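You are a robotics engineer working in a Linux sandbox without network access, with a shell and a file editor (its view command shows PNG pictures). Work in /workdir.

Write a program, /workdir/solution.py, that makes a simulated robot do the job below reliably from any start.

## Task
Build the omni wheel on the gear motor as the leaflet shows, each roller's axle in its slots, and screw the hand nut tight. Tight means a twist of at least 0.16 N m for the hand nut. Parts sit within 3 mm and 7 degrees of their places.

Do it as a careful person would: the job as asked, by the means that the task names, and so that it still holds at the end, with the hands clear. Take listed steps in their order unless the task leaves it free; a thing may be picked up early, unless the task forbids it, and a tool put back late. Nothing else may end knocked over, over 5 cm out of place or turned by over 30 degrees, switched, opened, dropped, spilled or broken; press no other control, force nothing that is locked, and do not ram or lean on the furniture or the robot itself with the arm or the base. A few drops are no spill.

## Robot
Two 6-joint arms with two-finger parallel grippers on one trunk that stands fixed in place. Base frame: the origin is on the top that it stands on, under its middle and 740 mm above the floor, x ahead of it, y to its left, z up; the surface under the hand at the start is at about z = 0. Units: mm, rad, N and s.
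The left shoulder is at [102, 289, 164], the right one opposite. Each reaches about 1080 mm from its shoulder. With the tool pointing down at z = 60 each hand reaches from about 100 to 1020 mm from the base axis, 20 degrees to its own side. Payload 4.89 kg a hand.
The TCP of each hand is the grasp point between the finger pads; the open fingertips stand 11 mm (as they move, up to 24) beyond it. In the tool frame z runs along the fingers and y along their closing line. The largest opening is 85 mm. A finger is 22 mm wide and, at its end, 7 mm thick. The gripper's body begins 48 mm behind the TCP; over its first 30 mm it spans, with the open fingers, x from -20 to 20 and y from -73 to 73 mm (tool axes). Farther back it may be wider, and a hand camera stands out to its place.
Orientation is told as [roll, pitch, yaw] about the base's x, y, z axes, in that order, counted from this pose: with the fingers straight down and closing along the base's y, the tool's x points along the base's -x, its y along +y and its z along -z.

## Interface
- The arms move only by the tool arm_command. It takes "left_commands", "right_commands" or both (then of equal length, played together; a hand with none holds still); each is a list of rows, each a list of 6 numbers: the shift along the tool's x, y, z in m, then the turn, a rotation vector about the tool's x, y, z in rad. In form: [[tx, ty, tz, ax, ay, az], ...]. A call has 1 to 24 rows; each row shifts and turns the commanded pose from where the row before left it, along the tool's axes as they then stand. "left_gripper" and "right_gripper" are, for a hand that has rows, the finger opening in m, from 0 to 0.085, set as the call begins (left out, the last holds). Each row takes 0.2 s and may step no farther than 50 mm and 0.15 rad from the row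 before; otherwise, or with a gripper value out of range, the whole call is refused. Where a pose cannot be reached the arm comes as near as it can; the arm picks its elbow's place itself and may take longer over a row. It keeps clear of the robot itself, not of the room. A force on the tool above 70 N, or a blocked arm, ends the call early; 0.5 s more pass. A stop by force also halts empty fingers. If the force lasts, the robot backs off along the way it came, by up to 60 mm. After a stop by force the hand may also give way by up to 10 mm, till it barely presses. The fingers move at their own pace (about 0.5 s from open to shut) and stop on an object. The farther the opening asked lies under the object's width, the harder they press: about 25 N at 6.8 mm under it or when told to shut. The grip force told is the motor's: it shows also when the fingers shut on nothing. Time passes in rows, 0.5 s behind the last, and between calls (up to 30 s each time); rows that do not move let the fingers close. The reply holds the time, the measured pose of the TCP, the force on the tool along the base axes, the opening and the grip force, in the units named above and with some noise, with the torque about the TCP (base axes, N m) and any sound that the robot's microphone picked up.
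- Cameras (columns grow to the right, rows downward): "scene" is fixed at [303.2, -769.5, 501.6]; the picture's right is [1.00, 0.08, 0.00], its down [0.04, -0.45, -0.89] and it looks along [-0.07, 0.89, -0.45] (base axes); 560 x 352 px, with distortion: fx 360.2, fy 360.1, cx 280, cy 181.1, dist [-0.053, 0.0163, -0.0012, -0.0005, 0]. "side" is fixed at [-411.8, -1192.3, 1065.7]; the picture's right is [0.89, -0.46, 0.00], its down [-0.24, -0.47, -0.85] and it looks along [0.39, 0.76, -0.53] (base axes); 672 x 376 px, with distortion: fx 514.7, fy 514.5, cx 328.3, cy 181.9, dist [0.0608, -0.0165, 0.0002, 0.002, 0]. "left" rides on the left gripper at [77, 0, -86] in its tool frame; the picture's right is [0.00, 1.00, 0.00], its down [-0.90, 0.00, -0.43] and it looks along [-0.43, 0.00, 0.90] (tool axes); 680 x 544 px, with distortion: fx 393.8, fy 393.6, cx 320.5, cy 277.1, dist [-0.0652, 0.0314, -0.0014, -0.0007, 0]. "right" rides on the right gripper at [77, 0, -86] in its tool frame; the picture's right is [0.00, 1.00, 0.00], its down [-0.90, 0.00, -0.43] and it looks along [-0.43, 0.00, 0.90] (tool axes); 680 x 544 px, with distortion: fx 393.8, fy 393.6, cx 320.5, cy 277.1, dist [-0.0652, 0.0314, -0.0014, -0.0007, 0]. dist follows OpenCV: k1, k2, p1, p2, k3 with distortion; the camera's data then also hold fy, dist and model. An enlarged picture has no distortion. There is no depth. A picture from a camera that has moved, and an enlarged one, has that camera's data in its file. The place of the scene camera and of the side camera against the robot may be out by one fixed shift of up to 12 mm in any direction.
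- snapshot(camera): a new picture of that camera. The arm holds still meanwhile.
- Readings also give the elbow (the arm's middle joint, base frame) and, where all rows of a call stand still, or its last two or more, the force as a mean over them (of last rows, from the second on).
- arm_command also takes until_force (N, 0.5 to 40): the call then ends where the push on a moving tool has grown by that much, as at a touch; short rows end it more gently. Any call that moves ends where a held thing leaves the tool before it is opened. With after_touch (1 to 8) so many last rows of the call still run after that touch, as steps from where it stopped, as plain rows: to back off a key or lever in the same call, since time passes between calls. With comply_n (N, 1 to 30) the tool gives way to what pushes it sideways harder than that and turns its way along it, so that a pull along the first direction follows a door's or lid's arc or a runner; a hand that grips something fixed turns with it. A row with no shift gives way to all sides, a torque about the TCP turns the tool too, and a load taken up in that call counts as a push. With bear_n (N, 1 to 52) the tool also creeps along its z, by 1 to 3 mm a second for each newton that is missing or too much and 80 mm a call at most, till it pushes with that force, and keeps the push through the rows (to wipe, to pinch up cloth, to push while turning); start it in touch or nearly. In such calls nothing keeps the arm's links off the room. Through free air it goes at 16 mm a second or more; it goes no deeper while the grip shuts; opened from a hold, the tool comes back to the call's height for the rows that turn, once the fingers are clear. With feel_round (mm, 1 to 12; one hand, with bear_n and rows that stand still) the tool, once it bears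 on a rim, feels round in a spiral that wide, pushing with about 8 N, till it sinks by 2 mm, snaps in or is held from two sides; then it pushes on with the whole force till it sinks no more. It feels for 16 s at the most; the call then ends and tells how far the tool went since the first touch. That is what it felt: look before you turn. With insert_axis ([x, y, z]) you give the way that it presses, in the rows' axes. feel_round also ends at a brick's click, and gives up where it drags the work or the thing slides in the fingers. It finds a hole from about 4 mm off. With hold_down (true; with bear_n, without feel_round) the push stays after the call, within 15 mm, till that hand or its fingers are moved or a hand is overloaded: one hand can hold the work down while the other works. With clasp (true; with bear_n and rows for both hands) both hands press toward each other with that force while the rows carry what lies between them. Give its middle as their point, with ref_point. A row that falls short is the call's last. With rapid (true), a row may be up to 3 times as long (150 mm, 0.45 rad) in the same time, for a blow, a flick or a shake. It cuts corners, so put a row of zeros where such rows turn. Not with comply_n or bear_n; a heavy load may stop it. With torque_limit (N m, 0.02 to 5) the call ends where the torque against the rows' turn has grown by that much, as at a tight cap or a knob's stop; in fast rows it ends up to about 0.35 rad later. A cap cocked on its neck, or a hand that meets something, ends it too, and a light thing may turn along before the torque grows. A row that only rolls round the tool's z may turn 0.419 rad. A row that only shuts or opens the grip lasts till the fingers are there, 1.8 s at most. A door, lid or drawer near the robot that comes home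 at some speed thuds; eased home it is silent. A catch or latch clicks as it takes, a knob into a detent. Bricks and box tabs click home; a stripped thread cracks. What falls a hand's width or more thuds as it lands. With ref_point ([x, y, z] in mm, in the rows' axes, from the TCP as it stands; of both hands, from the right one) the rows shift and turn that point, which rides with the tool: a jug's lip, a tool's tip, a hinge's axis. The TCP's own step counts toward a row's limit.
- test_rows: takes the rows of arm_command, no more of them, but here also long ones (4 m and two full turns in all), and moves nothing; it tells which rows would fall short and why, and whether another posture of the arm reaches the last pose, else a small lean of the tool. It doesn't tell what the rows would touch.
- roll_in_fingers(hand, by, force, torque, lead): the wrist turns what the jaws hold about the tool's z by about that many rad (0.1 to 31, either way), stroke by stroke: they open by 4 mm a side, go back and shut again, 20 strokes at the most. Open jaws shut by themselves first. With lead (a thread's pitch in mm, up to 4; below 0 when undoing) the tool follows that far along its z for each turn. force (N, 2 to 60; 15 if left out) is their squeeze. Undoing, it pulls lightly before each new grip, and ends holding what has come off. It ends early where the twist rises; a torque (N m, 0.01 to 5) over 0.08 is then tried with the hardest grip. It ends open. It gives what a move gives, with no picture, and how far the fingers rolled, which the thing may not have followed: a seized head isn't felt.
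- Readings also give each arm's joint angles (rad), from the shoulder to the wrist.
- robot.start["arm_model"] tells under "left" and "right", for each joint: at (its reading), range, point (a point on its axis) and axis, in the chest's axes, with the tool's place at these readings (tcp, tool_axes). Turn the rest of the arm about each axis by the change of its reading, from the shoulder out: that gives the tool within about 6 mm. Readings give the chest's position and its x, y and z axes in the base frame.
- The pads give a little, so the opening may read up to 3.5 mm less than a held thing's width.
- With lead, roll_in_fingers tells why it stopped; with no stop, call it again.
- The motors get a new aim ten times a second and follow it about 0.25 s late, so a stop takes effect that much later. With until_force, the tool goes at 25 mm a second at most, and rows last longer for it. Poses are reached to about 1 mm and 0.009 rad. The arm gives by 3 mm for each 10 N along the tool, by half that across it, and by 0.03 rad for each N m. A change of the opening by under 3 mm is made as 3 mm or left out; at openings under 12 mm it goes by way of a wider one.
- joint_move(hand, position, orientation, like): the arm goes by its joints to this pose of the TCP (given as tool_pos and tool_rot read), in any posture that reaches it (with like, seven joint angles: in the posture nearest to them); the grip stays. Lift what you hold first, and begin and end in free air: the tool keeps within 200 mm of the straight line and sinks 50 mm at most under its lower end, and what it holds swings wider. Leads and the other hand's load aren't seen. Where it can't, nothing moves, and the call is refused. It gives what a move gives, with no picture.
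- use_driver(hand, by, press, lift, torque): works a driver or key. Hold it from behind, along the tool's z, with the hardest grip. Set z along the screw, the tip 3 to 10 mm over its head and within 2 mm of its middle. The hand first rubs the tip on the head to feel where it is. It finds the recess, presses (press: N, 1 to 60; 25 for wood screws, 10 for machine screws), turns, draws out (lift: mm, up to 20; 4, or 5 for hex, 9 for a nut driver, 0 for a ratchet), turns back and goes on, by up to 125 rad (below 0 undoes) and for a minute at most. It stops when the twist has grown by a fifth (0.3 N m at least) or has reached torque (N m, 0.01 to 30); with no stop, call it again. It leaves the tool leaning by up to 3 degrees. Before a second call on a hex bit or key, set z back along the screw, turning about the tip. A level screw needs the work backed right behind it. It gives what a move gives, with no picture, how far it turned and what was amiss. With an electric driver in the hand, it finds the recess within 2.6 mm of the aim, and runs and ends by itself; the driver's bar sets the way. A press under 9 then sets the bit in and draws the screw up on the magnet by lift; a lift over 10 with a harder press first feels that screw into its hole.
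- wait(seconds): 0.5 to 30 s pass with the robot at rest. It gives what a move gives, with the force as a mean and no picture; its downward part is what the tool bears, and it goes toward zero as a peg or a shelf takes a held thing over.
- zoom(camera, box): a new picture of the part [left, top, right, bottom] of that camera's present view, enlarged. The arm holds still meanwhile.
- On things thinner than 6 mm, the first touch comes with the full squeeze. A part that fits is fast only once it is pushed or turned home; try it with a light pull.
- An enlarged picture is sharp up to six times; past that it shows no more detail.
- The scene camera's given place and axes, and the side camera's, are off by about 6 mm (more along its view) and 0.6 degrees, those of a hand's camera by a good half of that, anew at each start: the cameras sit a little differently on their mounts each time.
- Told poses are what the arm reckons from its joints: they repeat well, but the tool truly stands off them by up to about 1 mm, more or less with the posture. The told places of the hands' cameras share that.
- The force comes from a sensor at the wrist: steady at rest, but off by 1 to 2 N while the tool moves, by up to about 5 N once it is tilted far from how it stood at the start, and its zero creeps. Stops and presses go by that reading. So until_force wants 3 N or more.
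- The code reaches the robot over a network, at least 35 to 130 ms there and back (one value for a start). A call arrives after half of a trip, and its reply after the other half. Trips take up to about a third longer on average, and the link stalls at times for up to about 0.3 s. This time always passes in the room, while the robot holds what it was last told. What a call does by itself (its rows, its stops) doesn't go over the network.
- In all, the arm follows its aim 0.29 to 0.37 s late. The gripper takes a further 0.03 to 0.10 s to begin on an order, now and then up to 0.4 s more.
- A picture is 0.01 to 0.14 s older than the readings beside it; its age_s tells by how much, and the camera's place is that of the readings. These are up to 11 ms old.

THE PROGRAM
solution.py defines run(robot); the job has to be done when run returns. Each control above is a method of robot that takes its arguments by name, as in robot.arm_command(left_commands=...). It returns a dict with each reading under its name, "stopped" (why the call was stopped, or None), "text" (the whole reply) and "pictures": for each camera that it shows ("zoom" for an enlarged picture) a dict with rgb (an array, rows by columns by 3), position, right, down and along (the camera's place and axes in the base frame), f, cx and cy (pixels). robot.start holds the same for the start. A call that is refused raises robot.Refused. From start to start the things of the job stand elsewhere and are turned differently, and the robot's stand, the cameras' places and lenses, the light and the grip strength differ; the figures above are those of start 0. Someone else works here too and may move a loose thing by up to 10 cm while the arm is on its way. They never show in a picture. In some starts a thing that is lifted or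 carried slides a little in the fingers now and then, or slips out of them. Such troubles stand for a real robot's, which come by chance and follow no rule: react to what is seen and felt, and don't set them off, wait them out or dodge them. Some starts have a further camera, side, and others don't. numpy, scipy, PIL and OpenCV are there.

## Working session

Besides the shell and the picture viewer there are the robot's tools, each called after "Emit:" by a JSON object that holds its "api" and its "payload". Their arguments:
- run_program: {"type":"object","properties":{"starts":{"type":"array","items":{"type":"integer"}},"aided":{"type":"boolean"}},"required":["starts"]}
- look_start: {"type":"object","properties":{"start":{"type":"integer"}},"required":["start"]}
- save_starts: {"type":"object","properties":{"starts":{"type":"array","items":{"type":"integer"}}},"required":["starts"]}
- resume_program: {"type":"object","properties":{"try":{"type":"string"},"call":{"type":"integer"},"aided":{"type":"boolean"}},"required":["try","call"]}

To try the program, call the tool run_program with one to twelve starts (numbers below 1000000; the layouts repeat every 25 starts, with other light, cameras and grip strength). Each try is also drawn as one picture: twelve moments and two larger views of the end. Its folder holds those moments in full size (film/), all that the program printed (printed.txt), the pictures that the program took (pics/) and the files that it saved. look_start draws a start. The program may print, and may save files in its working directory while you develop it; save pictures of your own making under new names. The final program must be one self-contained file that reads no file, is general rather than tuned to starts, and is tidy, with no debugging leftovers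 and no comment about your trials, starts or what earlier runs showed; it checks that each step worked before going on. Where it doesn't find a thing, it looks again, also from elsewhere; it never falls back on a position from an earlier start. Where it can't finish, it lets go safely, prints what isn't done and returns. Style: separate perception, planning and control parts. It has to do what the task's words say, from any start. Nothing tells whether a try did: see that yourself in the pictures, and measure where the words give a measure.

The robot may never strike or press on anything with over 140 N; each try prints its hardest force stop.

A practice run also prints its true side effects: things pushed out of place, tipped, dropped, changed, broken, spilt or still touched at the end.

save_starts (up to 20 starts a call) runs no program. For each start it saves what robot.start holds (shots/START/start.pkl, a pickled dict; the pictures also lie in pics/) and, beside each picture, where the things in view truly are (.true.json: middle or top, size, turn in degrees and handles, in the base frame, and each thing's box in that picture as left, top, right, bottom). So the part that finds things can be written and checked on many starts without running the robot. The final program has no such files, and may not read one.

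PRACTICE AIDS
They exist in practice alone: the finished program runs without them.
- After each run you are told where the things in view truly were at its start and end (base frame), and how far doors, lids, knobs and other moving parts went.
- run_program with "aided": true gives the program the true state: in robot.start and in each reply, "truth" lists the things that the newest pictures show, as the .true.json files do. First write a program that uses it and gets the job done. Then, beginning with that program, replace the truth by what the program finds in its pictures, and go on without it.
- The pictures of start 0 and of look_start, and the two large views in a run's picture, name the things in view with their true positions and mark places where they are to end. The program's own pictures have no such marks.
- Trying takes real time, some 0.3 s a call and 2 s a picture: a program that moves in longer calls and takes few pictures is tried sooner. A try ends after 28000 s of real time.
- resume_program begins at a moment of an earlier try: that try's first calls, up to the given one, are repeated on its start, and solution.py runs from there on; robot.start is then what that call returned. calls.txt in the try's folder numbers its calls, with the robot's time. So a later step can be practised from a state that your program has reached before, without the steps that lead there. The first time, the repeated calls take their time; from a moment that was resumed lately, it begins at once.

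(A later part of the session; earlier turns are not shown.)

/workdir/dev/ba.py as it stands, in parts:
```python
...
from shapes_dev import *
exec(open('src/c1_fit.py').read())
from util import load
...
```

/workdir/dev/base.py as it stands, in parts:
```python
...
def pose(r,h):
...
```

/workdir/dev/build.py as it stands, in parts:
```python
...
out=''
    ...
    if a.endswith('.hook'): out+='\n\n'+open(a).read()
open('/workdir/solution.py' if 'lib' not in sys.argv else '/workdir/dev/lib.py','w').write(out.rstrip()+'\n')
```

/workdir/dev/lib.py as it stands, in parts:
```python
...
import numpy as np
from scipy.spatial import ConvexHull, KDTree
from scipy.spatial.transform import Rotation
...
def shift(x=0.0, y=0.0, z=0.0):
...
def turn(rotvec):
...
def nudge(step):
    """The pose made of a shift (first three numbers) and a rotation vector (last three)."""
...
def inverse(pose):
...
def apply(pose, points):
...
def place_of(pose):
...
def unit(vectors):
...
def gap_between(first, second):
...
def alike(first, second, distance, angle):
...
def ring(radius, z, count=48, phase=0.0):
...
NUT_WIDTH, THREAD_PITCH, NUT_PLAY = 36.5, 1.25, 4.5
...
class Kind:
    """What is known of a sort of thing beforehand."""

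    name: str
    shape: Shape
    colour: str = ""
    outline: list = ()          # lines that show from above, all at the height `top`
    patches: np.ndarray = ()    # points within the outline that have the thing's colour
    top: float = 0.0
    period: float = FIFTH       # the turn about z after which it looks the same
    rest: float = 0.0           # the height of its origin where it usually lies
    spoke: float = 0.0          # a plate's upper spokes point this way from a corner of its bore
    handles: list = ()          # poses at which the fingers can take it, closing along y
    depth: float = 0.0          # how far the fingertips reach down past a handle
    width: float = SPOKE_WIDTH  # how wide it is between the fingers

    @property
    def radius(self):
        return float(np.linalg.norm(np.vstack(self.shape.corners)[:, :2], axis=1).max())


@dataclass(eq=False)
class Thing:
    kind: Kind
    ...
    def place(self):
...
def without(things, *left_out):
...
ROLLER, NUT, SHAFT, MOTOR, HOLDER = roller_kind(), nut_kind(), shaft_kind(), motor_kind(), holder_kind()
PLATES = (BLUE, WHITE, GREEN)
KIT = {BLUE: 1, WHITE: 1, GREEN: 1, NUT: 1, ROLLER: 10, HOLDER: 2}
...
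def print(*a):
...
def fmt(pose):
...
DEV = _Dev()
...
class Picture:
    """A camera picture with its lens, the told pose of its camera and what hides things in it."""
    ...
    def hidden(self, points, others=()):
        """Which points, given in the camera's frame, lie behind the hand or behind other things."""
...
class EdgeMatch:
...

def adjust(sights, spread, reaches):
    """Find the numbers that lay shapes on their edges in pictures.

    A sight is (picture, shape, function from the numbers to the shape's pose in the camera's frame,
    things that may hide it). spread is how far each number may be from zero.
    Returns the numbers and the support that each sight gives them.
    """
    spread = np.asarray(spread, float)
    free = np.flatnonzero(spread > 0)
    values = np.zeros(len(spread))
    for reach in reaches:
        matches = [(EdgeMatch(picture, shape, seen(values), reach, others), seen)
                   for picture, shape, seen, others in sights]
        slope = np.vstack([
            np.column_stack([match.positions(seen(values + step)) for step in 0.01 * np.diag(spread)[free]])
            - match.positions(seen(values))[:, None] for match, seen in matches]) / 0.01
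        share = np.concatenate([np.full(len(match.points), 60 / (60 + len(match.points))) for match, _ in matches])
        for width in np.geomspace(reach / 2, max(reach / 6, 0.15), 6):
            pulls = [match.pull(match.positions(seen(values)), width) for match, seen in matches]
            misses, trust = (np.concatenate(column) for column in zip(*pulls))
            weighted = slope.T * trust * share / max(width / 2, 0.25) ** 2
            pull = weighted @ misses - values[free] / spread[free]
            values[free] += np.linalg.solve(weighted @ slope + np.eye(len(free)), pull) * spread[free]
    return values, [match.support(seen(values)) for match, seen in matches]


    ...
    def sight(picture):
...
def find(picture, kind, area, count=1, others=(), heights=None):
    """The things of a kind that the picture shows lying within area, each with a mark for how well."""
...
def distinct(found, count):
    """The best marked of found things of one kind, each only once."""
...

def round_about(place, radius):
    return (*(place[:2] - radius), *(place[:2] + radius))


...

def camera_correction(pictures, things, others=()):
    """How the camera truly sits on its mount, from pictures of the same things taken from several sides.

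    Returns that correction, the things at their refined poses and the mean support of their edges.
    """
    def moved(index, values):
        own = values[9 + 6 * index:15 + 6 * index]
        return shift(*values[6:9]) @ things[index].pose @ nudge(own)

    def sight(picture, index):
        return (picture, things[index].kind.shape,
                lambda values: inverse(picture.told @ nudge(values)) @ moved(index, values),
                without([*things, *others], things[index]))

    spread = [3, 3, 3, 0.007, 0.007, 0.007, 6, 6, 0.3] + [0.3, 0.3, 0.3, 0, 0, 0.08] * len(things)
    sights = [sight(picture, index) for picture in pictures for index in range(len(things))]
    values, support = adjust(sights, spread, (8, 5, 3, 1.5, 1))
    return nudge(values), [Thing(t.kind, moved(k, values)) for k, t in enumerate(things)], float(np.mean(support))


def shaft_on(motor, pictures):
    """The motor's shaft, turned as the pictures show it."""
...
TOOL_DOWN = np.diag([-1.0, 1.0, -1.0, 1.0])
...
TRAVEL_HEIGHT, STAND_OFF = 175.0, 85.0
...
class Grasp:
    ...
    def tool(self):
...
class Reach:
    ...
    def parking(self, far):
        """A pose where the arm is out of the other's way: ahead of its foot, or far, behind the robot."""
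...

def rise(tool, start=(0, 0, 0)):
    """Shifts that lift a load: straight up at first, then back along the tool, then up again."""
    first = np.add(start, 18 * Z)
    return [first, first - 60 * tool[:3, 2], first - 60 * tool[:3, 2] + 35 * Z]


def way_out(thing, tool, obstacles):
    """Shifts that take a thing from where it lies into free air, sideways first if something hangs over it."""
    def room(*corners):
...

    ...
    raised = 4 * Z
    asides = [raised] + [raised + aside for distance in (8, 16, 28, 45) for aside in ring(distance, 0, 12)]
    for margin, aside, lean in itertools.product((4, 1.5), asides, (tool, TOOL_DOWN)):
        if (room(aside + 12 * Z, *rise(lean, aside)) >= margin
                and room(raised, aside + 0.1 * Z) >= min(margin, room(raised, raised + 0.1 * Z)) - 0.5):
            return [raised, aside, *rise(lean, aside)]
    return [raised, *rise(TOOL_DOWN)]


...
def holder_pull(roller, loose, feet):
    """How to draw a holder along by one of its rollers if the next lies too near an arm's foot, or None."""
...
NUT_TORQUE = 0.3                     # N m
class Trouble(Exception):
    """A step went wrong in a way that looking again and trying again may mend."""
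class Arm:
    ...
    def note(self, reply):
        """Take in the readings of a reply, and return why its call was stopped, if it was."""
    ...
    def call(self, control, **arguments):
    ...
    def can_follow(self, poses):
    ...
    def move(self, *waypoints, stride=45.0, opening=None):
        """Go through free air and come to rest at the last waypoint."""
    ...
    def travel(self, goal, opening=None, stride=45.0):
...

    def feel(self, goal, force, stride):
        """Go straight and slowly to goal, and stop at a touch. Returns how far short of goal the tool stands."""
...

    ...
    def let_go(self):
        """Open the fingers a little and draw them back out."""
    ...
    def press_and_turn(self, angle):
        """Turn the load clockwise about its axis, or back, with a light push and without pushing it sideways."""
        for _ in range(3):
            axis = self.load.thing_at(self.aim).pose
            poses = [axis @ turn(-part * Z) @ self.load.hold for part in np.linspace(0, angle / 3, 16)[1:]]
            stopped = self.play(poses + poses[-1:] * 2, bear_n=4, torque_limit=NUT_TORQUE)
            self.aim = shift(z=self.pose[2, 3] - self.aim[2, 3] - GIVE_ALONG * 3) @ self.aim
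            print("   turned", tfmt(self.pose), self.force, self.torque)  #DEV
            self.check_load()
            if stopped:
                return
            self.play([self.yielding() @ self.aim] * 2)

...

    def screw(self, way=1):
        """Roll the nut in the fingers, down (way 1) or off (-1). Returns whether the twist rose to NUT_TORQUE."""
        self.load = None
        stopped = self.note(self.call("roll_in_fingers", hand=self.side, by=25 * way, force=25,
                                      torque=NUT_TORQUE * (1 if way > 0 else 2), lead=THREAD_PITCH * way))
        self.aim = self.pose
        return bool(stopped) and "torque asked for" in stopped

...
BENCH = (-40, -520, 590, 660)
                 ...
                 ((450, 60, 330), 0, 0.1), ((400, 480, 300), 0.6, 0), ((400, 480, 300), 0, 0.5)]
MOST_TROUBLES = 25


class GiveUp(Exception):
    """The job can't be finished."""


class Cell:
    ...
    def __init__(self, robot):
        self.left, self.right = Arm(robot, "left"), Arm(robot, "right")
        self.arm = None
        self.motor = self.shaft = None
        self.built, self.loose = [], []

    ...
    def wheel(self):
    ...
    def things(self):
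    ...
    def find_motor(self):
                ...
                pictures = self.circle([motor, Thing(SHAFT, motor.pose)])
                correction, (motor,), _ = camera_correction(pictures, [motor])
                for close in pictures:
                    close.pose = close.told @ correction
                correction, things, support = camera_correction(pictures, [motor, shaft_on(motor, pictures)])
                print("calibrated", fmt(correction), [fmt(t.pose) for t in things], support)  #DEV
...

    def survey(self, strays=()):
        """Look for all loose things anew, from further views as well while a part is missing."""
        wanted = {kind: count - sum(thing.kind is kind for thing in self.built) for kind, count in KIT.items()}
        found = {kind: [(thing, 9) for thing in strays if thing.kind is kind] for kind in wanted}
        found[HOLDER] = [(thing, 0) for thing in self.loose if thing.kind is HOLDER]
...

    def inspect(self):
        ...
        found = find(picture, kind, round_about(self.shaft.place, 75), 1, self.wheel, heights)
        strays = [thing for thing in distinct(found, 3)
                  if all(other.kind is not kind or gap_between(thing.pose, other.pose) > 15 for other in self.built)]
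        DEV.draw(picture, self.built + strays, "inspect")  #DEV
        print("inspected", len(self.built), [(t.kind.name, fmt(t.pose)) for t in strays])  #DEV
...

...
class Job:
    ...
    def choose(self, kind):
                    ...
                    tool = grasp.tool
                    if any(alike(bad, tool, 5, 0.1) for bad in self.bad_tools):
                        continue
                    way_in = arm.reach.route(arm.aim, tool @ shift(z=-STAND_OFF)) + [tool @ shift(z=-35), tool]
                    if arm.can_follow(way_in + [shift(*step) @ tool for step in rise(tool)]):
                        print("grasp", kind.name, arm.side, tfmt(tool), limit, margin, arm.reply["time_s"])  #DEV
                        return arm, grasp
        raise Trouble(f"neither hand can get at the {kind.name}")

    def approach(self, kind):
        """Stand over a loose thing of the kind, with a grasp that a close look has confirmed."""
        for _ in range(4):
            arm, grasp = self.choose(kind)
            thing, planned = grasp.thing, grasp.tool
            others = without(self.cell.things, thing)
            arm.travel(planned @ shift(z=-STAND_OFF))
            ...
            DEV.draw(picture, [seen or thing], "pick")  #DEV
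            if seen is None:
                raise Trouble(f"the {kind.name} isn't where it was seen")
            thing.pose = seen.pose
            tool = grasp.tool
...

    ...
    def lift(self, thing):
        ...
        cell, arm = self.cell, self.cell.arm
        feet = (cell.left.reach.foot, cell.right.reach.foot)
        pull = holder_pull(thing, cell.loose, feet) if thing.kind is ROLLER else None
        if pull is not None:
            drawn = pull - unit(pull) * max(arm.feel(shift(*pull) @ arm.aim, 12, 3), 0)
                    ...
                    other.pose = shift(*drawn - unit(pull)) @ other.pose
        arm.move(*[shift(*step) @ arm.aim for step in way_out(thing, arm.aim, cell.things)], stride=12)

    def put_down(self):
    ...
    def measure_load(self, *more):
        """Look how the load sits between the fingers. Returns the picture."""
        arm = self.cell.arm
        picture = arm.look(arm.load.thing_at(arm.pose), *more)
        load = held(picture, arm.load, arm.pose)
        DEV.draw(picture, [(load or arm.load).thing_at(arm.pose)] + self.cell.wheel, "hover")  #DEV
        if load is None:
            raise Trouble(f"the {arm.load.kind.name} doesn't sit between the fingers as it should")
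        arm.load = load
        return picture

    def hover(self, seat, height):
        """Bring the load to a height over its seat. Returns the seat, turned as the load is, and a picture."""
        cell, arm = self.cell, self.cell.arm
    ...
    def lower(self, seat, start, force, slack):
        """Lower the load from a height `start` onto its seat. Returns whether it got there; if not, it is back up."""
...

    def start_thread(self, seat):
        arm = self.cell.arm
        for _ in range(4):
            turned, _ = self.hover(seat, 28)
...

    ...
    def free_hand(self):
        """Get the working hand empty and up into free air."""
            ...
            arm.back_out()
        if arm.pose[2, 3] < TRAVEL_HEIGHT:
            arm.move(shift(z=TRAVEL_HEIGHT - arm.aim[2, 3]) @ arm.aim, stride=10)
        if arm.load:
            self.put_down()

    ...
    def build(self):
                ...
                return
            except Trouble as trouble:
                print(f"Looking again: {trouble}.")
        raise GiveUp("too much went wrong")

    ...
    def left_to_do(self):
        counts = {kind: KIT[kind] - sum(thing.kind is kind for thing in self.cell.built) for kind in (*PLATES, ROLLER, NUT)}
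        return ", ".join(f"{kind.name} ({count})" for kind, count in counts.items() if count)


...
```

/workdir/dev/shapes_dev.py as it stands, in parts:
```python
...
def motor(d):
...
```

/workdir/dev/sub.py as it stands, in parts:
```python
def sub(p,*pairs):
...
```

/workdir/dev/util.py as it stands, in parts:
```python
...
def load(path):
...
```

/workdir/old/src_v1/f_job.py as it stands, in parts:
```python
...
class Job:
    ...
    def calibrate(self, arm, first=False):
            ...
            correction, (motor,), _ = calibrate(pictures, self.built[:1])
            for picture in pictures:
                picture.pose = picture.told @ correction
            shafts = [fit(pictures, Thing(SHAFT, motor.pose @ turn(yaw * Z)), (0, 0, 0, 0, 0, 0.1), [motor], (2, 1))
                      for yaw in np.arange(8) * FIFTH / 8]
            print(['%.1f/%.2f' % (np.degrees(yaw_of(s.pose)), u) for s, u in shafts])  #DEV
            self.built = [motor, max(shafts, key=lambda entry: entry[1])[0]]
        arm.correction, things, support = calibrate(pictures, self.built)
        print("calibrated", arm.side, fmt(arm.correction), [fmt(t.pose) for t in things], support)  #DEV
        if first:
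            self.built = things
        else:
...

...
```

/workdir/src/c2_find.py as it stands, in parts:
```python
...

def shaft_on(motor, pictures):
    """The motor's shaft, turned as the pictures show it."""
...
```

```bash
cd /workdir; cat dev/sub.py; cp -r src old/src_v2; cat > /tmp/e1.py <<'E'
import sys; sys.path.insert(0,'/workdir/dev')
from sub import sub
sub('c1_fit.py',
('''def adjust(sights, spread, reaches):''','''def adjust(sights, spread, reaches, guess=0.0):'''),
('''    things that may hide it). spread is how far each number may be from zero.
''','''    things that may hide it). spread is how far each number may be from zero; the search begins at guess.
'''),
('''    values = np.zeros(len(spread))
''','''    values = np.zeros(len(spread)) + guess
'''))
sub('c2_find.py',
('''def round_about(place, radius):''','''def covers(picture, thing, others):
    """The share of a thing's patches that have one of the others behind them in the picture."""
    return picture.hidden(2 * apply(inverse(picture.pose) @ thing.pose, thing.kind.patches), others).mean()


def round_about(place, radius):'''),
('''def camera_correction(pictures, things, others=()):
    """How the camera truly sits on its mount, from pictures of the same things taken from several sides.

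    Returns that correction, the things at their refined poses and the mean support of their edges.
    """
''','''def rough_shifts(pictures, mark):
    """How far the camera is shifted on its mount and a mark from its pose, by where each picture shows the mark."""
    rows, misses = [np.diag(1 / np.array([3, 3, 3, 6, 6, 0.3]))], [np.zeros(6)]
    for picture in pictures:
        for seen in distinct(find(picture, mark.kind, round_about(mark.place, 25), 1, (), [mark.place[2]]), 1):
            rows.append(np.hstack([-picture.pose[:3, :3], np.eye(3)]))
            misses.append(seen.place - mark.place)
    return np.split(np.linalg.lstsq(np.vstack(rows), np.concatenate(misses), rcond=None)[0], 2)


def camera_correction(pictures, things, others=()):
    """How the camera truly sits on its mount, from pictures of the same things taken from several sides.

    Corrects the pictures. Returns the correction, the things at their refined poses and their edges' mean support.
    """
'''),
('''    spread = [3, 3, 3, 0.007, 0.007, 0.007, 6, 6, 0.3] + [0.3, 0.3, 0.3, 0, 0, 0.08] * len(things)
    sights = [sight(picture, index) for picture in pictures for index in range(len(things))]
    values, support = adjust(sights, spread, (8, 5, 3, 1.5, 1))
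''','''    for picture in pictures:
        picture.pose = picture.told
    spread = [3, 3, 3, 0.007, 0.007, 0.007, 6, 6, 0.3] + [0.3, 0.3, 0.3, 0, 0, 0.08] * len(things)
    guess = np.zeros(len(spread))
    guess[:3], guess[6:9] = rough_shifts(pictures, things[0])
    sights = [sight(picture, index) for picture in pictures for index in range(len(things))]
    values, support = adjust(sights, spread, (5, 3, 1.5, 1, 1), guess)
    for picture in pictures:
        picture.pose = picture.told @ nudge(values)
'''))
sub('d_plan.py',
('''def rise(tool, start=(0, 0, 0)):
    """Shifts that lift a load: straight up at first, then back along the tool, then up again."""
    first = np.add(start, 18 * Z)
    return [first, first - 60 * tool[:3, 2], first - 60 * tool[:3, 2] + 35 * Z]


def way_out(thing, tool, obstacles):
''','''def upward(tool, feet):
    """Directions in which the hand may leave a low place, the best first: away from an arm's foot if one is near."""
    outward = min((place_of(tool)[:2] - foot for foot in feet), key=np.linalg.norm)
    slants = list(unit(ring(0.45, 1, 8, np.arctan2(outward[1], outward[0]))))
    near = np.linalg.norm(outward) < 200
    return slants[:near] + [Z, -tool[:3, 2]] + slants[near:]


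def rise(direction, start=4 * Z):
    """Shifts that lift a load: straight up at first, then in a direction, then up again."""
    first = start + 12 * Z
    return [first, first + 60 * direction, first + 60 * direction + 35 * Z]


def ways_out(thing, directions, obstacles):
'''),
('''    for margin, aside, lean in itertools.product((4, 1.5), asides, (tool, TOOL_DOWN)):
        if (room(aside + 12 * Z, *rise(lean, aside)) >= margin
                and room(raised, aside + 0.1 * Z) >= min(margin, room(raised, raised + 0.1 * Z)) - 0.5):
            return [raised, aside, *rise(lean, aside)]
    return [raised, *rise(TOOL_DOWN)]
''','''    for margin, aside, direction in itertools.product((4, 1.5), asides, directions[:3]):
        if (room(*rise(direction, aside)) >= margin
                and room(raised, aside + 0.1 * Z) >= min(margin, room(raised, raised + 0.1 * Z)) - 0.5):
            yield [raised, aside, *rise(direction, aside)]
    yield from ([raised, *rise(direction)] for direction in directions)
'''),
('''    near = np.linalg.norm(outward) < 200
''','''    near = int(np.linalg.norm(outward) < 200)
'''))
sub('e_control.py',
('''    def feel(self, goal, force, stride):''','''    def leave(self, ways):
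        """Go slowly by the first of the ways, each a list of shifts, that the arm can follow. Returns whether any."""
        for way in ways:
            waypoints = [shift(*step) @ self.aim for step in way]
            if self.can_follow(waypoints):
                self.move(*waypoints, stride=12)
                return True
        return False

    def feel(self, goal, force, stride):'''),
('''    def screw(self, way=1):
        """Roll the nut in the fingers, down (way 1) or off (-1). Returns whether the twist rose to NUT_TORQUE."""
        self.load = None
        stopped = self.note(self.call("roll_in_fingers", hand=self.side, by=25 * way, force=25,
                                      torque=NUT_TORQUE * (1 if way > 0 else 2), lead=THREAD_PITCH * way))
''','''    def screw(self):
        """Roll the nut down its thread in the fingers. Returns whether the twist rose to NUT_TORQUE."""
        self.load = None
        stopped = self.note(self.call("roll_in_fingers", hand=self.side, by=25, force=25,
                                      torque=NUT_TORQUE, lead=THREAD_PITCH))
'''))
sub('f_job.py',
('''        self.arm = None
        self.motor = self.shaft = None
''','''        self.feet = (self.left.reach.foot, self.right.reach.foot)
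        self.arm = None
        self.motor = self.shaft = None
'''),
('''                correction, (motor,), _ = camera_correction(pictures, [motor])
                for close in pictures:
                    close.pose = close.told @ correction
''','''                _, (motor,), _ = camera_correction(pictures, [motor])
'''),
('''        strays = [thing for thing in distinct(found, 3)
                  if all(other.kind is not kind or gap_between(thing.pose, other.pose) > 15 for other in self.built)]
''','''        fitted = [thing for thing in self.built if thing.kind is kind]
        strays = distinct([entry for entry in found if covers(picture, entry[0], fitted) < 0.7], 3)
'''),
('''                    if any(alike(bad, tool, 5, 0.1) for bad in self.bad_tools):''','''                    if any(alike(bad, tool, 15, 0.5) for bad in self.bad_tools):'''),
('''                    if arm.can_follow(way_in + [shift(*step) @ tool for step in rise(tool)]):''',
 '''                    if arm.can_follow(way_in + [shift(*step) @ tool for step in rise(upward(tool, cell.feet)[0])]):'''),
('''        raise Trouble(f"neither hand can get at the {kind.name}")''','''        self.bad_tools.clear()
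        raise Trouble(f"neither hand can get at the {kind.name}")'''),
('''            if seen is None:
                raise Trouble(f"the {kind.name} isn't where it was seen")''','''            if seen is None:
                self.bad_tools.append(planned)
                raise Trouble(f"the {kind.name} doesn't show where it was seen")'''),
('''        feet = (cell.left.reach.foot, cell.right.reach.foot)
        pull = holder_pull(thing, cell.loose, feet) if thing.kind is ROLLER else None
''','''        pull = holder_pull(thing, cell.loose, cell.feet) if thing.kind is ROLLER else None
'''),
('''        arm.move(*[shift(*step) @ arm.aim for step in way_out(thing, arm.aim, cell.things)], stride=12)
''','''        if not arm.leave(ways_out(thing, upward(arm.aim, cell.feet), cell.things)):
            self.bad_tools.append(arm.aim)
            arm.let_go()
            raise Trouble(f"the {thing.kind.name} can't be lifted with this grasp")
'''),
('''        for _ in range(4):
            turned, _ = self.hover(seat, 28)
            if self.lower(turned, 11, 3.5, 2.0):
''','''        for aside in [np.zeros(3), *ring(1.2, 0, 6)]:
            turned, _ = self.hover(seat, 28)
            if self.lower(shift(*aside) @ turned, 11, 3.5, 2.0):
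'''),
('''    def start_thread(self, seat):
''','''    def start_thread(self, seat):
        """Feel the nut onto the stud's tip and turn it till it withstands a pull."""
'''),
('''        if arm.pose[2, 3] < TRAVEL_HEIGHT:
            arm.move(shift(z=TRAVEL_HEIGHT - arm.aim[2, 3]) @ arm.aim, stride=10)
''','''        climb = TRAVEL_HEIGHT - arm.aim[2, 3]
        if climb > 2 and not arm.leave([way * climb / way[2]] for way in upward(arm.aim, self.cell.feet)):
            raise Trouble(f"the {arm.side} hand finds no way up")
'''),
('''            except Trouble as trouble:
                print(f"Looking again: {trouble}.")
''','''            except FAULTS as trouble:
                if not isinstance(trouble, Trouble): import traceback; builtins.print(traceback.format_exc())  #DEV
                print(f"Looking again: {trouble}.")
'''),
('''        for _ in range(3):
            try:
                self.free_hand()
                if self.cell.arm:
                    self.cell.arm.travel(self.cell.arm.reach.parking(False))
                return
            except Trouble as trouble:
                print(f"While withdrawing: {trouble}.")
''','''        arm = self.cell.arm
        for last_try in (False, False, True) if arm else ():
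            try:
                if last_try and arm.load:
                    arm.feel(shift(z=-arm.aim[2, 3]) @ arm.aim, 3.5, 4)
                    arm.let_go()
                self.free_hand()
                return arm.travel(arm.reach.parking(False))
            except FAULTS as trouble:
                print(f"While withdrawing: {trouble}.")
'''),
('''class GiveUp(Exception):
    """The job can't be finished."""
''','''FAULTS = (Trouble, ValueError, QhullError, cv2.error)  # a fit that breaks down is met like any other trouble


class GiveUp(Exception):
    """The job can't be finished."""
'''),
('''MOST_TROUBLES = 25


FAULTS''','''MOST_TROUBLES = 25
FAULTS'''),
('''        counts = {kind: KIT[kind] - sum(thing.kind is kind for thing in self.cell.built) for kind in (*PLATES, ROLLER, NUT)}
        return ", ".join(f"{kind.name} ({count})" for kind, count in counts.items() if count)
''','''        return ", ".join(f"{kind.name} ({count})" for kind, count in self.cell.unbuilt.items()
                         if count and kind is not HOLDER)
'''),
('''    @property
    def top_plate(self):''','''    @property
    def unbuilt(self):
        """How many things of each kind are not on the wheel."""
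        return {kind: count - sum(thing.kind is kind for thing in self.built) for kind, count in KIT.items()}

    @property
    def top_plate(self):'''),
('''        wanted = {kind: count - sum(thing.kind is kind for thing in self.built) for kind, count in KIT.items()}
''','''        wanted = self.unbuilt
'''))
sub('a_head.py',('from scipy.spatial import ConvexHull, KDTree','from scipy.spatial import ConvexHull, KDTree, QhullError'))
E
python3 /tmp/e1.py; python3 dev/build.py lib; cat > dev/t_cal.py <<'E'
import sys,glob,time;sys.path.insert(0,'/workdir/dev')
from lib import *
from util import load
def pic(f):
    return Picture(load(f[:-5]))
for d in sys.argv[1:]:
    fs=sorted(f for f in glob.glob(d+'/pics/*.json') if not f.split('/')[-1].startswith('000'))
    first=[k for k,f in enumerate(fs) if 'zoom' in f][0]
    p=pic(fs[first-1]);motor=distinct(find(p,MOTOR,BENCH),1)[0];motor.pose[2,3]=0
    pictures=[pic(f) for f in fs[first:first+4]]
    t0=time.time()
    r=np.round(np.concatenate(rough_shifts(pictures,motor)),1)
    _,(motor,),s0=camera_correction(pictures,[motor])
    c,th,s=camera_correction(pictures,[motor,shaft_on(motor,pictures)])
    print(d[5:],r,fmt(c),fmt(th[1].pose),'%.2f %.2f %.1fs'%(s0,s,time.time()-t0))
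E
python3 dev/t_cal.py runs/01[68]_start*
```

```text
def sub(p,*pairs):
    p='/workdir/src/'+p
    s=open(p).read()
    for a,b in pairs:
        assert a in s,a
        s=s.replace(a,b)
    open(p,'w').write(s)
016_start0 [-1.6  1.7 -1.7  3.  -0.8 -0. ] (-2.2 0.4 -1.9 | -0.3 0.0 0.2) (269.6 80.3 0.3 | 0.0 0.0 18.4) 0.86 0.88 1.8s
016_start4 [ 3.2 -2.8 -1.9 -2.2  4.2  0. ] (3.0 -2.5 -2.2 | 0.1 -0.0 0.1) (269.6 79.5 0.5 | 0.0 0.0 18.8) 0.76 0.83 1.8s
016_start5 [-3.4  1.9  2.2  3.3 -2.5  0. ] (-3.3 1.0 2.0 | -0.2 -0.1 0.3) (270.0 79.0 0.3 | 0.0 0.0 18.1) 0.82 0.87 1.7s
018_start1 [-1.1  4.   2.   4.6 -0.6 -0. ] (-0.7 3.4 2.5 | -0.1 -0.1 0.1) (269.9 79.3 -0.5 | 0.0 0.0 17.9) 0.82 0.89 1.7s
018_start11 [3.5 1.6 4.  2.2 3.9 0. ] (4.9 1.3 4.2 | -0.1 -0.3 0.1) (269.4 80.3 0.2 | 0.0 0.0 18.0) 0.88 0.92 1.4s
018_start13 [-1.   1.   1.9  1.6 -1.2  0. ] (-0.9 1.6 1.7 | 0.1 -0.1 0.3) (269.6 -20.2 0.5 | 0.0 0.0 18.2) 0.87 0.93 1.7s
018_start14 [0.4 1.7 6.1 0.1 2.5 0.1] (0.6 1.5 6.2 | -0.1 -0.0 0.1) (269.6 79.3 0.2 | 0.0 0.0 17.7) 0.84 0.91 1.7s
018_start16 [ 2.3 -1.8  2.  -1.5  2.9  0. ] (2.2 -2.4 2.0 | -0.0 -0.0 0.1) (269.6 30.2 -0.3 | 0.0 0.0 18.6) 0.75 0.82 1.7s
018_start18 [ 0.2 -1.5  3.4 -3.3  1.   0. ] (0.4 -0.5 3.9 | 0.2 0.0 -0.1) (270.4 130.9 0.0 | 0.0 0.0 18.1) 0.86 0.91 1.7s
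018_start2 [ 0.2 -1.5  0.1 -1.6  1.8 -0. ] (-1.0 -2.0 1.0 | 0.0 0.3 -0.2) (270.0 79.4 -0.8 | 0.0 0.0 17.7) 0.86 0.93 1.6s
018_start3 [ 1.2 -4.6  1.5 -5.3  3.3  0. ] (-0.5 -3.6 1.7 | 0.2 0.4 0.1) (270.1 79.7 0.2 | 0.0 0.0 18.0) 0.86 0.90 1.6s
018_start6 [ 0.  -1.3 -2.8 -0.7  2.6 -0. ] (-1.0 -1.4 -2.8 | -0.0 0.2 0.0) (269.5 79.4 0.1 | 0.0 0.0 17.8) 0.79 0.87 1.6s
018_start7 [ 2.1 -1.3  0.3 -1.1  3.2  0. ] (2.5 -1.0 -0.6 | -0.0 0.0 -0.0) (270.4 79.9 0.3 | 0.0 0.0 18.2) 0.84 0.90 1.6s
018_start8 [ 1.3  1.3 -1.2  1.6  1.9 -0. ] (2.4 1.5 -0.7 | 0.1 -0.3 0.2) (270.3 80.2 -0.4 | 0.0 0.0 18.1) 0.88 0.92 1.6s
018_start9 [ 4.7 -1.1 -1.3  1.9  8.6 -0. ] (2.9 -2.4 -1.1 | -0.2 0.4 0.2) (270.4 78.6 -0.3 | 0.0 0.0 18.4) 0.80 0.84 1.6s
```

```bash
cd /workdir; for R in "(8, 5, 3, 1.5, 1)" "(8, 5, 3, 3, 2, 1.5, 1, 1)" "(6, 4, 4, 4, 3, 3, 2, 2, 1.5, 1.5, 1, 1)"; do echo $R; sed "s/(5, 3, 1.5, 1, 1), guess/$R, guess/" dev/lib.py > /tmp/lib.py; sed 's#from lib import#sys.path.insert(0,"/tmp");from lib import#' dev/t_cal.py > /tmp/t_cal.py; python3 /tmp/t_cal.py runs/016_start0 runs/016_start4 runs/016_start5 runs/018_start16 runs/018_start9 runs/018_start6 runs/018_start3| cut -c1-11,44-; done; rm /tmp/lib.py
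```

```text
(8, 5, 3, 1.5, 1)
016_start0 (-2.1 0.4 -2.0 | -0.3 -0.0 0.4) (269.6 80.3 0.3 | 0.0 0.0 18.3) 0.87 0.91 1.8s
016_start4 (3.0 -2.5 -2.3 | 0.1 -0.0 0.2) (269.6 79.5 0.5 | 0.0 0.0 18.8) 0.75 0.84 1.8s
016_start5 (-3.3 1.0 2.0 | -0.2 -0.1 0.3) (270.0 79.0 0.3 | 0.0 0.0 18.0) 0.81 0.88 1.8s
018_start16 (1.8 -2.7 3.0 | -0.1 0.1 0.0) (269.6 30.2 -0.5 | 0.0 0.0 18.6) 0.74 0.85 1.8s
018_start9 (3.0 -2.4 -1.1 | -0.2 0.4 0.2) (270.4 78.6 -0.2 | 0.0 0.0 18.4) 0.79 0.84 1.7s
018_start6 (-1.0 -1.4 -2.9 | -0.0 0.2 0.0) (269.6 79.4 0.1 | 0.0 0.0 17.8) 0.81 0.88 1.7s
018_start3 (-0.5 -3.6 1.7 | 0.2 0.4 0.1) (270.1 79.7 0.2 | 0.0 0.0 18.0) 0.86 0.90 1.7s
(8, 5, 3, 3, 2, 1.5, 1, 1)
016_start0 (-2.2 0.4 -1.9 | -0.3 0.0 0.2) (269.6 80.3 0.3 | 0.0 0.0 18.4) 0.86 0.88 2.0s
016_start4 (3.0 -2.5 -2.2 | 0.1 -0.0 0.1) (269.6 79.6 0.5 | 0.0 0.0 18.8) 0.77 0.84 2.0s
016_start5 (-3.4 1.0 2.0 | -0.2 -0.1 0.3) (270.0 79.0 0.3 | 0.0 0.0 18.1) 0.81 0.87 2.0s
018_start16 (1.8 -2.7 2.8 | -0.1 0.1 -0.1) (269.6 30.2 -0.5 | 0.0 0.0 18.7) 0.74 0.84 2.0s
018_start9 (3.0 -2.4 -1.1 | -0.2 0.4 0.2) (270.4 78.6 -0.2 | 0.0 0.0 18.4) 0.79 0.84 1.8s
018_start6 (-1.0 -1.4 -2.9 | -0.0 0.2 -0.0) (269.5 79.4 0.1 | 0.0 0.0 17.8) 0.82 0.87 1.8s
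018_start3 (-0.5 -3.6 1.7 | 0.2 0.4 0.1) (270.1 79.7 0.2 | 0.0 0.0 18.0) 0.86 0.90 1.8s
(6, 4, 4, 4, 3, 3, 2, 2, 1.5, 1.5, 1, 1)
016_start0 (-2.2 0.4 -1.9 | -0.3 0.0 0.2) (269.6 80.3 0.3 | 0.0 0.0 18.4) 0.87 0.88 2.1s
016_start4 (3.0 -2.5 -2.2 | 0.1 -0.0 0.1) (269.6 79.6 0.5 | 0.0 0.0 18.8) 0.75 0.83 2.1s
016_start5 (-3.3 1.0 2.0 | -0.2 -0.1 0.3) (270.0 79.0 0.3 | 0.0 0.0 18.1) 0.81 0.87 2.1s
018_start16 (2.2 -2.3 1.9 | -0.0 -0.0 0.1) (269.6 30.2 -0.3 | 0.0 0.0 18.5) 0.75 0.81 2.1s
018_start9 (2.9 -2.4 -1.1 | -0.2 0.4 0.2) (270.4 78.6 -0.3 | 0.0 0.0 18.4) 0.79 0.84 2.0s
018_start6 (-1.0 -1.5 -2.9 | -0.0 0.2 0.0) (269.5 79.4 0.1 | 0.0 0.0 17.8) 0.83 0.87 1.9s
018_start3 (-0.5 -3.6 1.7 | 0.2 0.4 0.1) (270.1 79.7 0.2 | 0.0 0.0 18.0) 0.86 0.90 2.0s
```

```bash
cd /workdir; cat > /tmp/e2.py <<'E'
import sys; sys.path.insert(0,'/workdir/dev')
from sub import sub
s=open('/workdir/src/c2_find.py').read()
a=s.index('def camera_correction(');b=s.index('def shaft_on(')
new='''def camera_correction(pictures, things, others=()):
    """How the camera truly sits on its mount, from pictures of the same things taken from several sides.

    The unknowns are the camera's pose on its mount, the things' common shift, the arm's error at each picture and
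    each thing's own shift and turn. Corrects the pictures, and returns the correction, the things at their refined
    poses and the mean support of their edges.
    """
    def moved(index, values):
        own = values[-6 * len(things):].reshape(-1, 6)[index]
        return shift(*values[6:9]) @ things[index].pose @ nudge(own)

    def camera(view, values):
        return shift(*values[9 + 3 * view:12 + 3 * view]) @ pictures[view].told @ nudge(values)

    def sight(view, index):
        return (pictures[view], things[index].kind.shape,
                lambda values: inverse(camera(view, values)) @ moved(index, values),
                without([*things, *others], things[index]))

    for picture in pictures:
        picture.pose = picture.told
    spread = [3, 3, 3, 0.007, 0.007, 0.007, 6, 6, 0.3] + [0.4, 0.4, 0.4] * len(pictures)
    spread += [0.3, 0.3, 0.3, 0, 0, 0.08] * len(things)
    guess = np.zeros(len(spread))
    guess[:3], guess[6:9] = rough_shifts(pictures, things[0])
    sights = [sight(view, index) for view in range(len(pictures)) for index in range(len(things))]
    values, support = adjust(sights, spread, (8, 5, 3, 1.5, 1), guess)
    for view, picture in enumerate(pictures):
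        picture.pose = camera(view, values)
    return nudge(values), [Thing(t.kind, moved(k, values)) for k, t in enumerate(things)], float(np.mean(support))


'''
open('/workdir/src/c2_find.py','w').write(s[:a]+new+s[b:])
E
python3 /tmp/e2.py; python3 dev/build.py lib; python3 dev/t_cal.py runs/01[68]_start* | sed 's/\[.*\]//'
```

```text
016_start0  (-2.1 0.5 -2.0 | -0.2 0.0 0.3) (269.7 80.2 0.0 | 0.0 0.0 17.9) 0.86 0.93 1.8s
016_start4  (3.1 -2.5 -2.2 | 0.1 -0.1 0.4) (269.6 79.5 0.1 | 0.0 0.0 17.8) 0.83 0.91 1.7s
016_start5  (-3.4 1.2 2.2 | -0.1 -0.1 0.4) (270.0 79.0 0.1 | 0.0 0.0 17.9) 0.80 0.89 1.7s
018_start1  (-0.7 3.7 2.2 | -0.1 -0.1 0.1) (269.9 79.4 -0.0 | 0.0 0.0 17.9) 0.81 0.89 1.7s
018_start11  (4.8 1.3 4.2 | -0.1 -0.3 0.2) (269.5 80.3 0.2 | 0.0 0.0 18.0) 0.88 0.92 1.4s
018_start13  (-0.9 1.5 2.0 | 0.1 -0.1 0.4) (269.6 -20.2 0.2 | 0.0 0.0 18.1) 0.87 0.92 1.8s
018_start14  (0.4 1.3 6.1 | -0.1 0.1 -0.2) (269.6 79.3 0.2 | 0.0 0.0 17.8) 0.86 0.92 1.8s
018_start16  (2.2 -2.2 1.7 | -0.0 -0.1 0.4) (269.5 30.2 0.0 | 0.0 0.0 18.0) 0.72 0.90 1.8s
018_start18  (0.4 -0.4 3.8 | 0.2 0.0 -0.2) (270.4 130.9 0.1 | 0.0 0.0 18.0) 0.86 0.91 1.8s
018_start2  (-0.7 -1.7 0.2 | -0.0 0.2 0.1) (270.0 79.5 -0.1 | 0.0 0.0 17.9) 0.90 0.93 1.8s
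018_start3  (-0.5 -3.5 1.8 | 0.3 0.3 0.2) (270.1 79.8 0.2 | 0.0 0.0 18.0) 0.87 0.92 1.8s
018_start6  (-1.1 -1.3 -2.8 | 0.0 0.2 0.0) (269.6 79.4 -0.0 | 0.0 0.0 18.0) 0.85 0.92 1.8s
018_start7  (2.4 -1.1 -0.3 | -0.0 0.0 -0.1) (270.5 79.9 0.1 | 0.0 0.0 17.9) 0.86 0.89 1.9s
018_start8  (2.3 1.6 -1.0 | 0.1 -0.2 0.0) (270.2 80.2 -0.1 | 0.0 0.0 17.8) 0.89 0.93 1.9s
018_start9  (3.4 -2.3 -1.2 | -0.2 0.3 0.0) (270.3 78.6 -0.1 | 0.0 0.0 18.4) 0.84 0.89 1.9s
```

```bash
cd /workdir; python3 dev/build.py; python3 /tmp/t.py 2>&1 | tail -5; cat dev/report.py
```

```text
Traceback (most recent call last):
  File "/tmp/t.py", line 12, in <module>
    print(way_out(rs[0],rs[0].pose@TOOL_DOWN,without(things,rs[0])))
          ^^^^^^^
NameError: name 'way_out' is not defined. Did you mean: 'ways_out'?
import sys,glob,re,os
for d in sorted(glob.glob(f'/workdir/runs/{sys.argv[1]}_*')):
    L=open(d+'/log.txt').read().split('\n')
    g=[l for l in L if l.startswith('grasp')]
    held=[l for l in L if l.startswith('   held')]
    big=[l[8:] for l in held if (lambda v:max(abs(x) for x in v[:3])>3 or max(abs(x) for x in v[3:6])>3 or v[6]<0.75)([float(x) for x in re.findall(r'-?[\d.]+',l)])]
    downs=[float(l.split()[1]) for l in L if l.startswith('   down')]
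    print(os.path.basename(d),'left',sum(' left ' in l for l in g),'hard',sum(' 3.0 ' in l for l in g),'drew',sum('drew' in l for l in L),'searched',sum('searched' in l for l in L),'offaim',sum('off aim' in l for l in L),'downs>2',[x for x in downs if x>2],'held',big, 'nut',[l[5:30] for l in L if l.startswith('nut')])
    for l in L:
        if 'note:' in l and 'TOUCH' not in l and 'fingers rolled' not in l: print('    ',l[:260])
```

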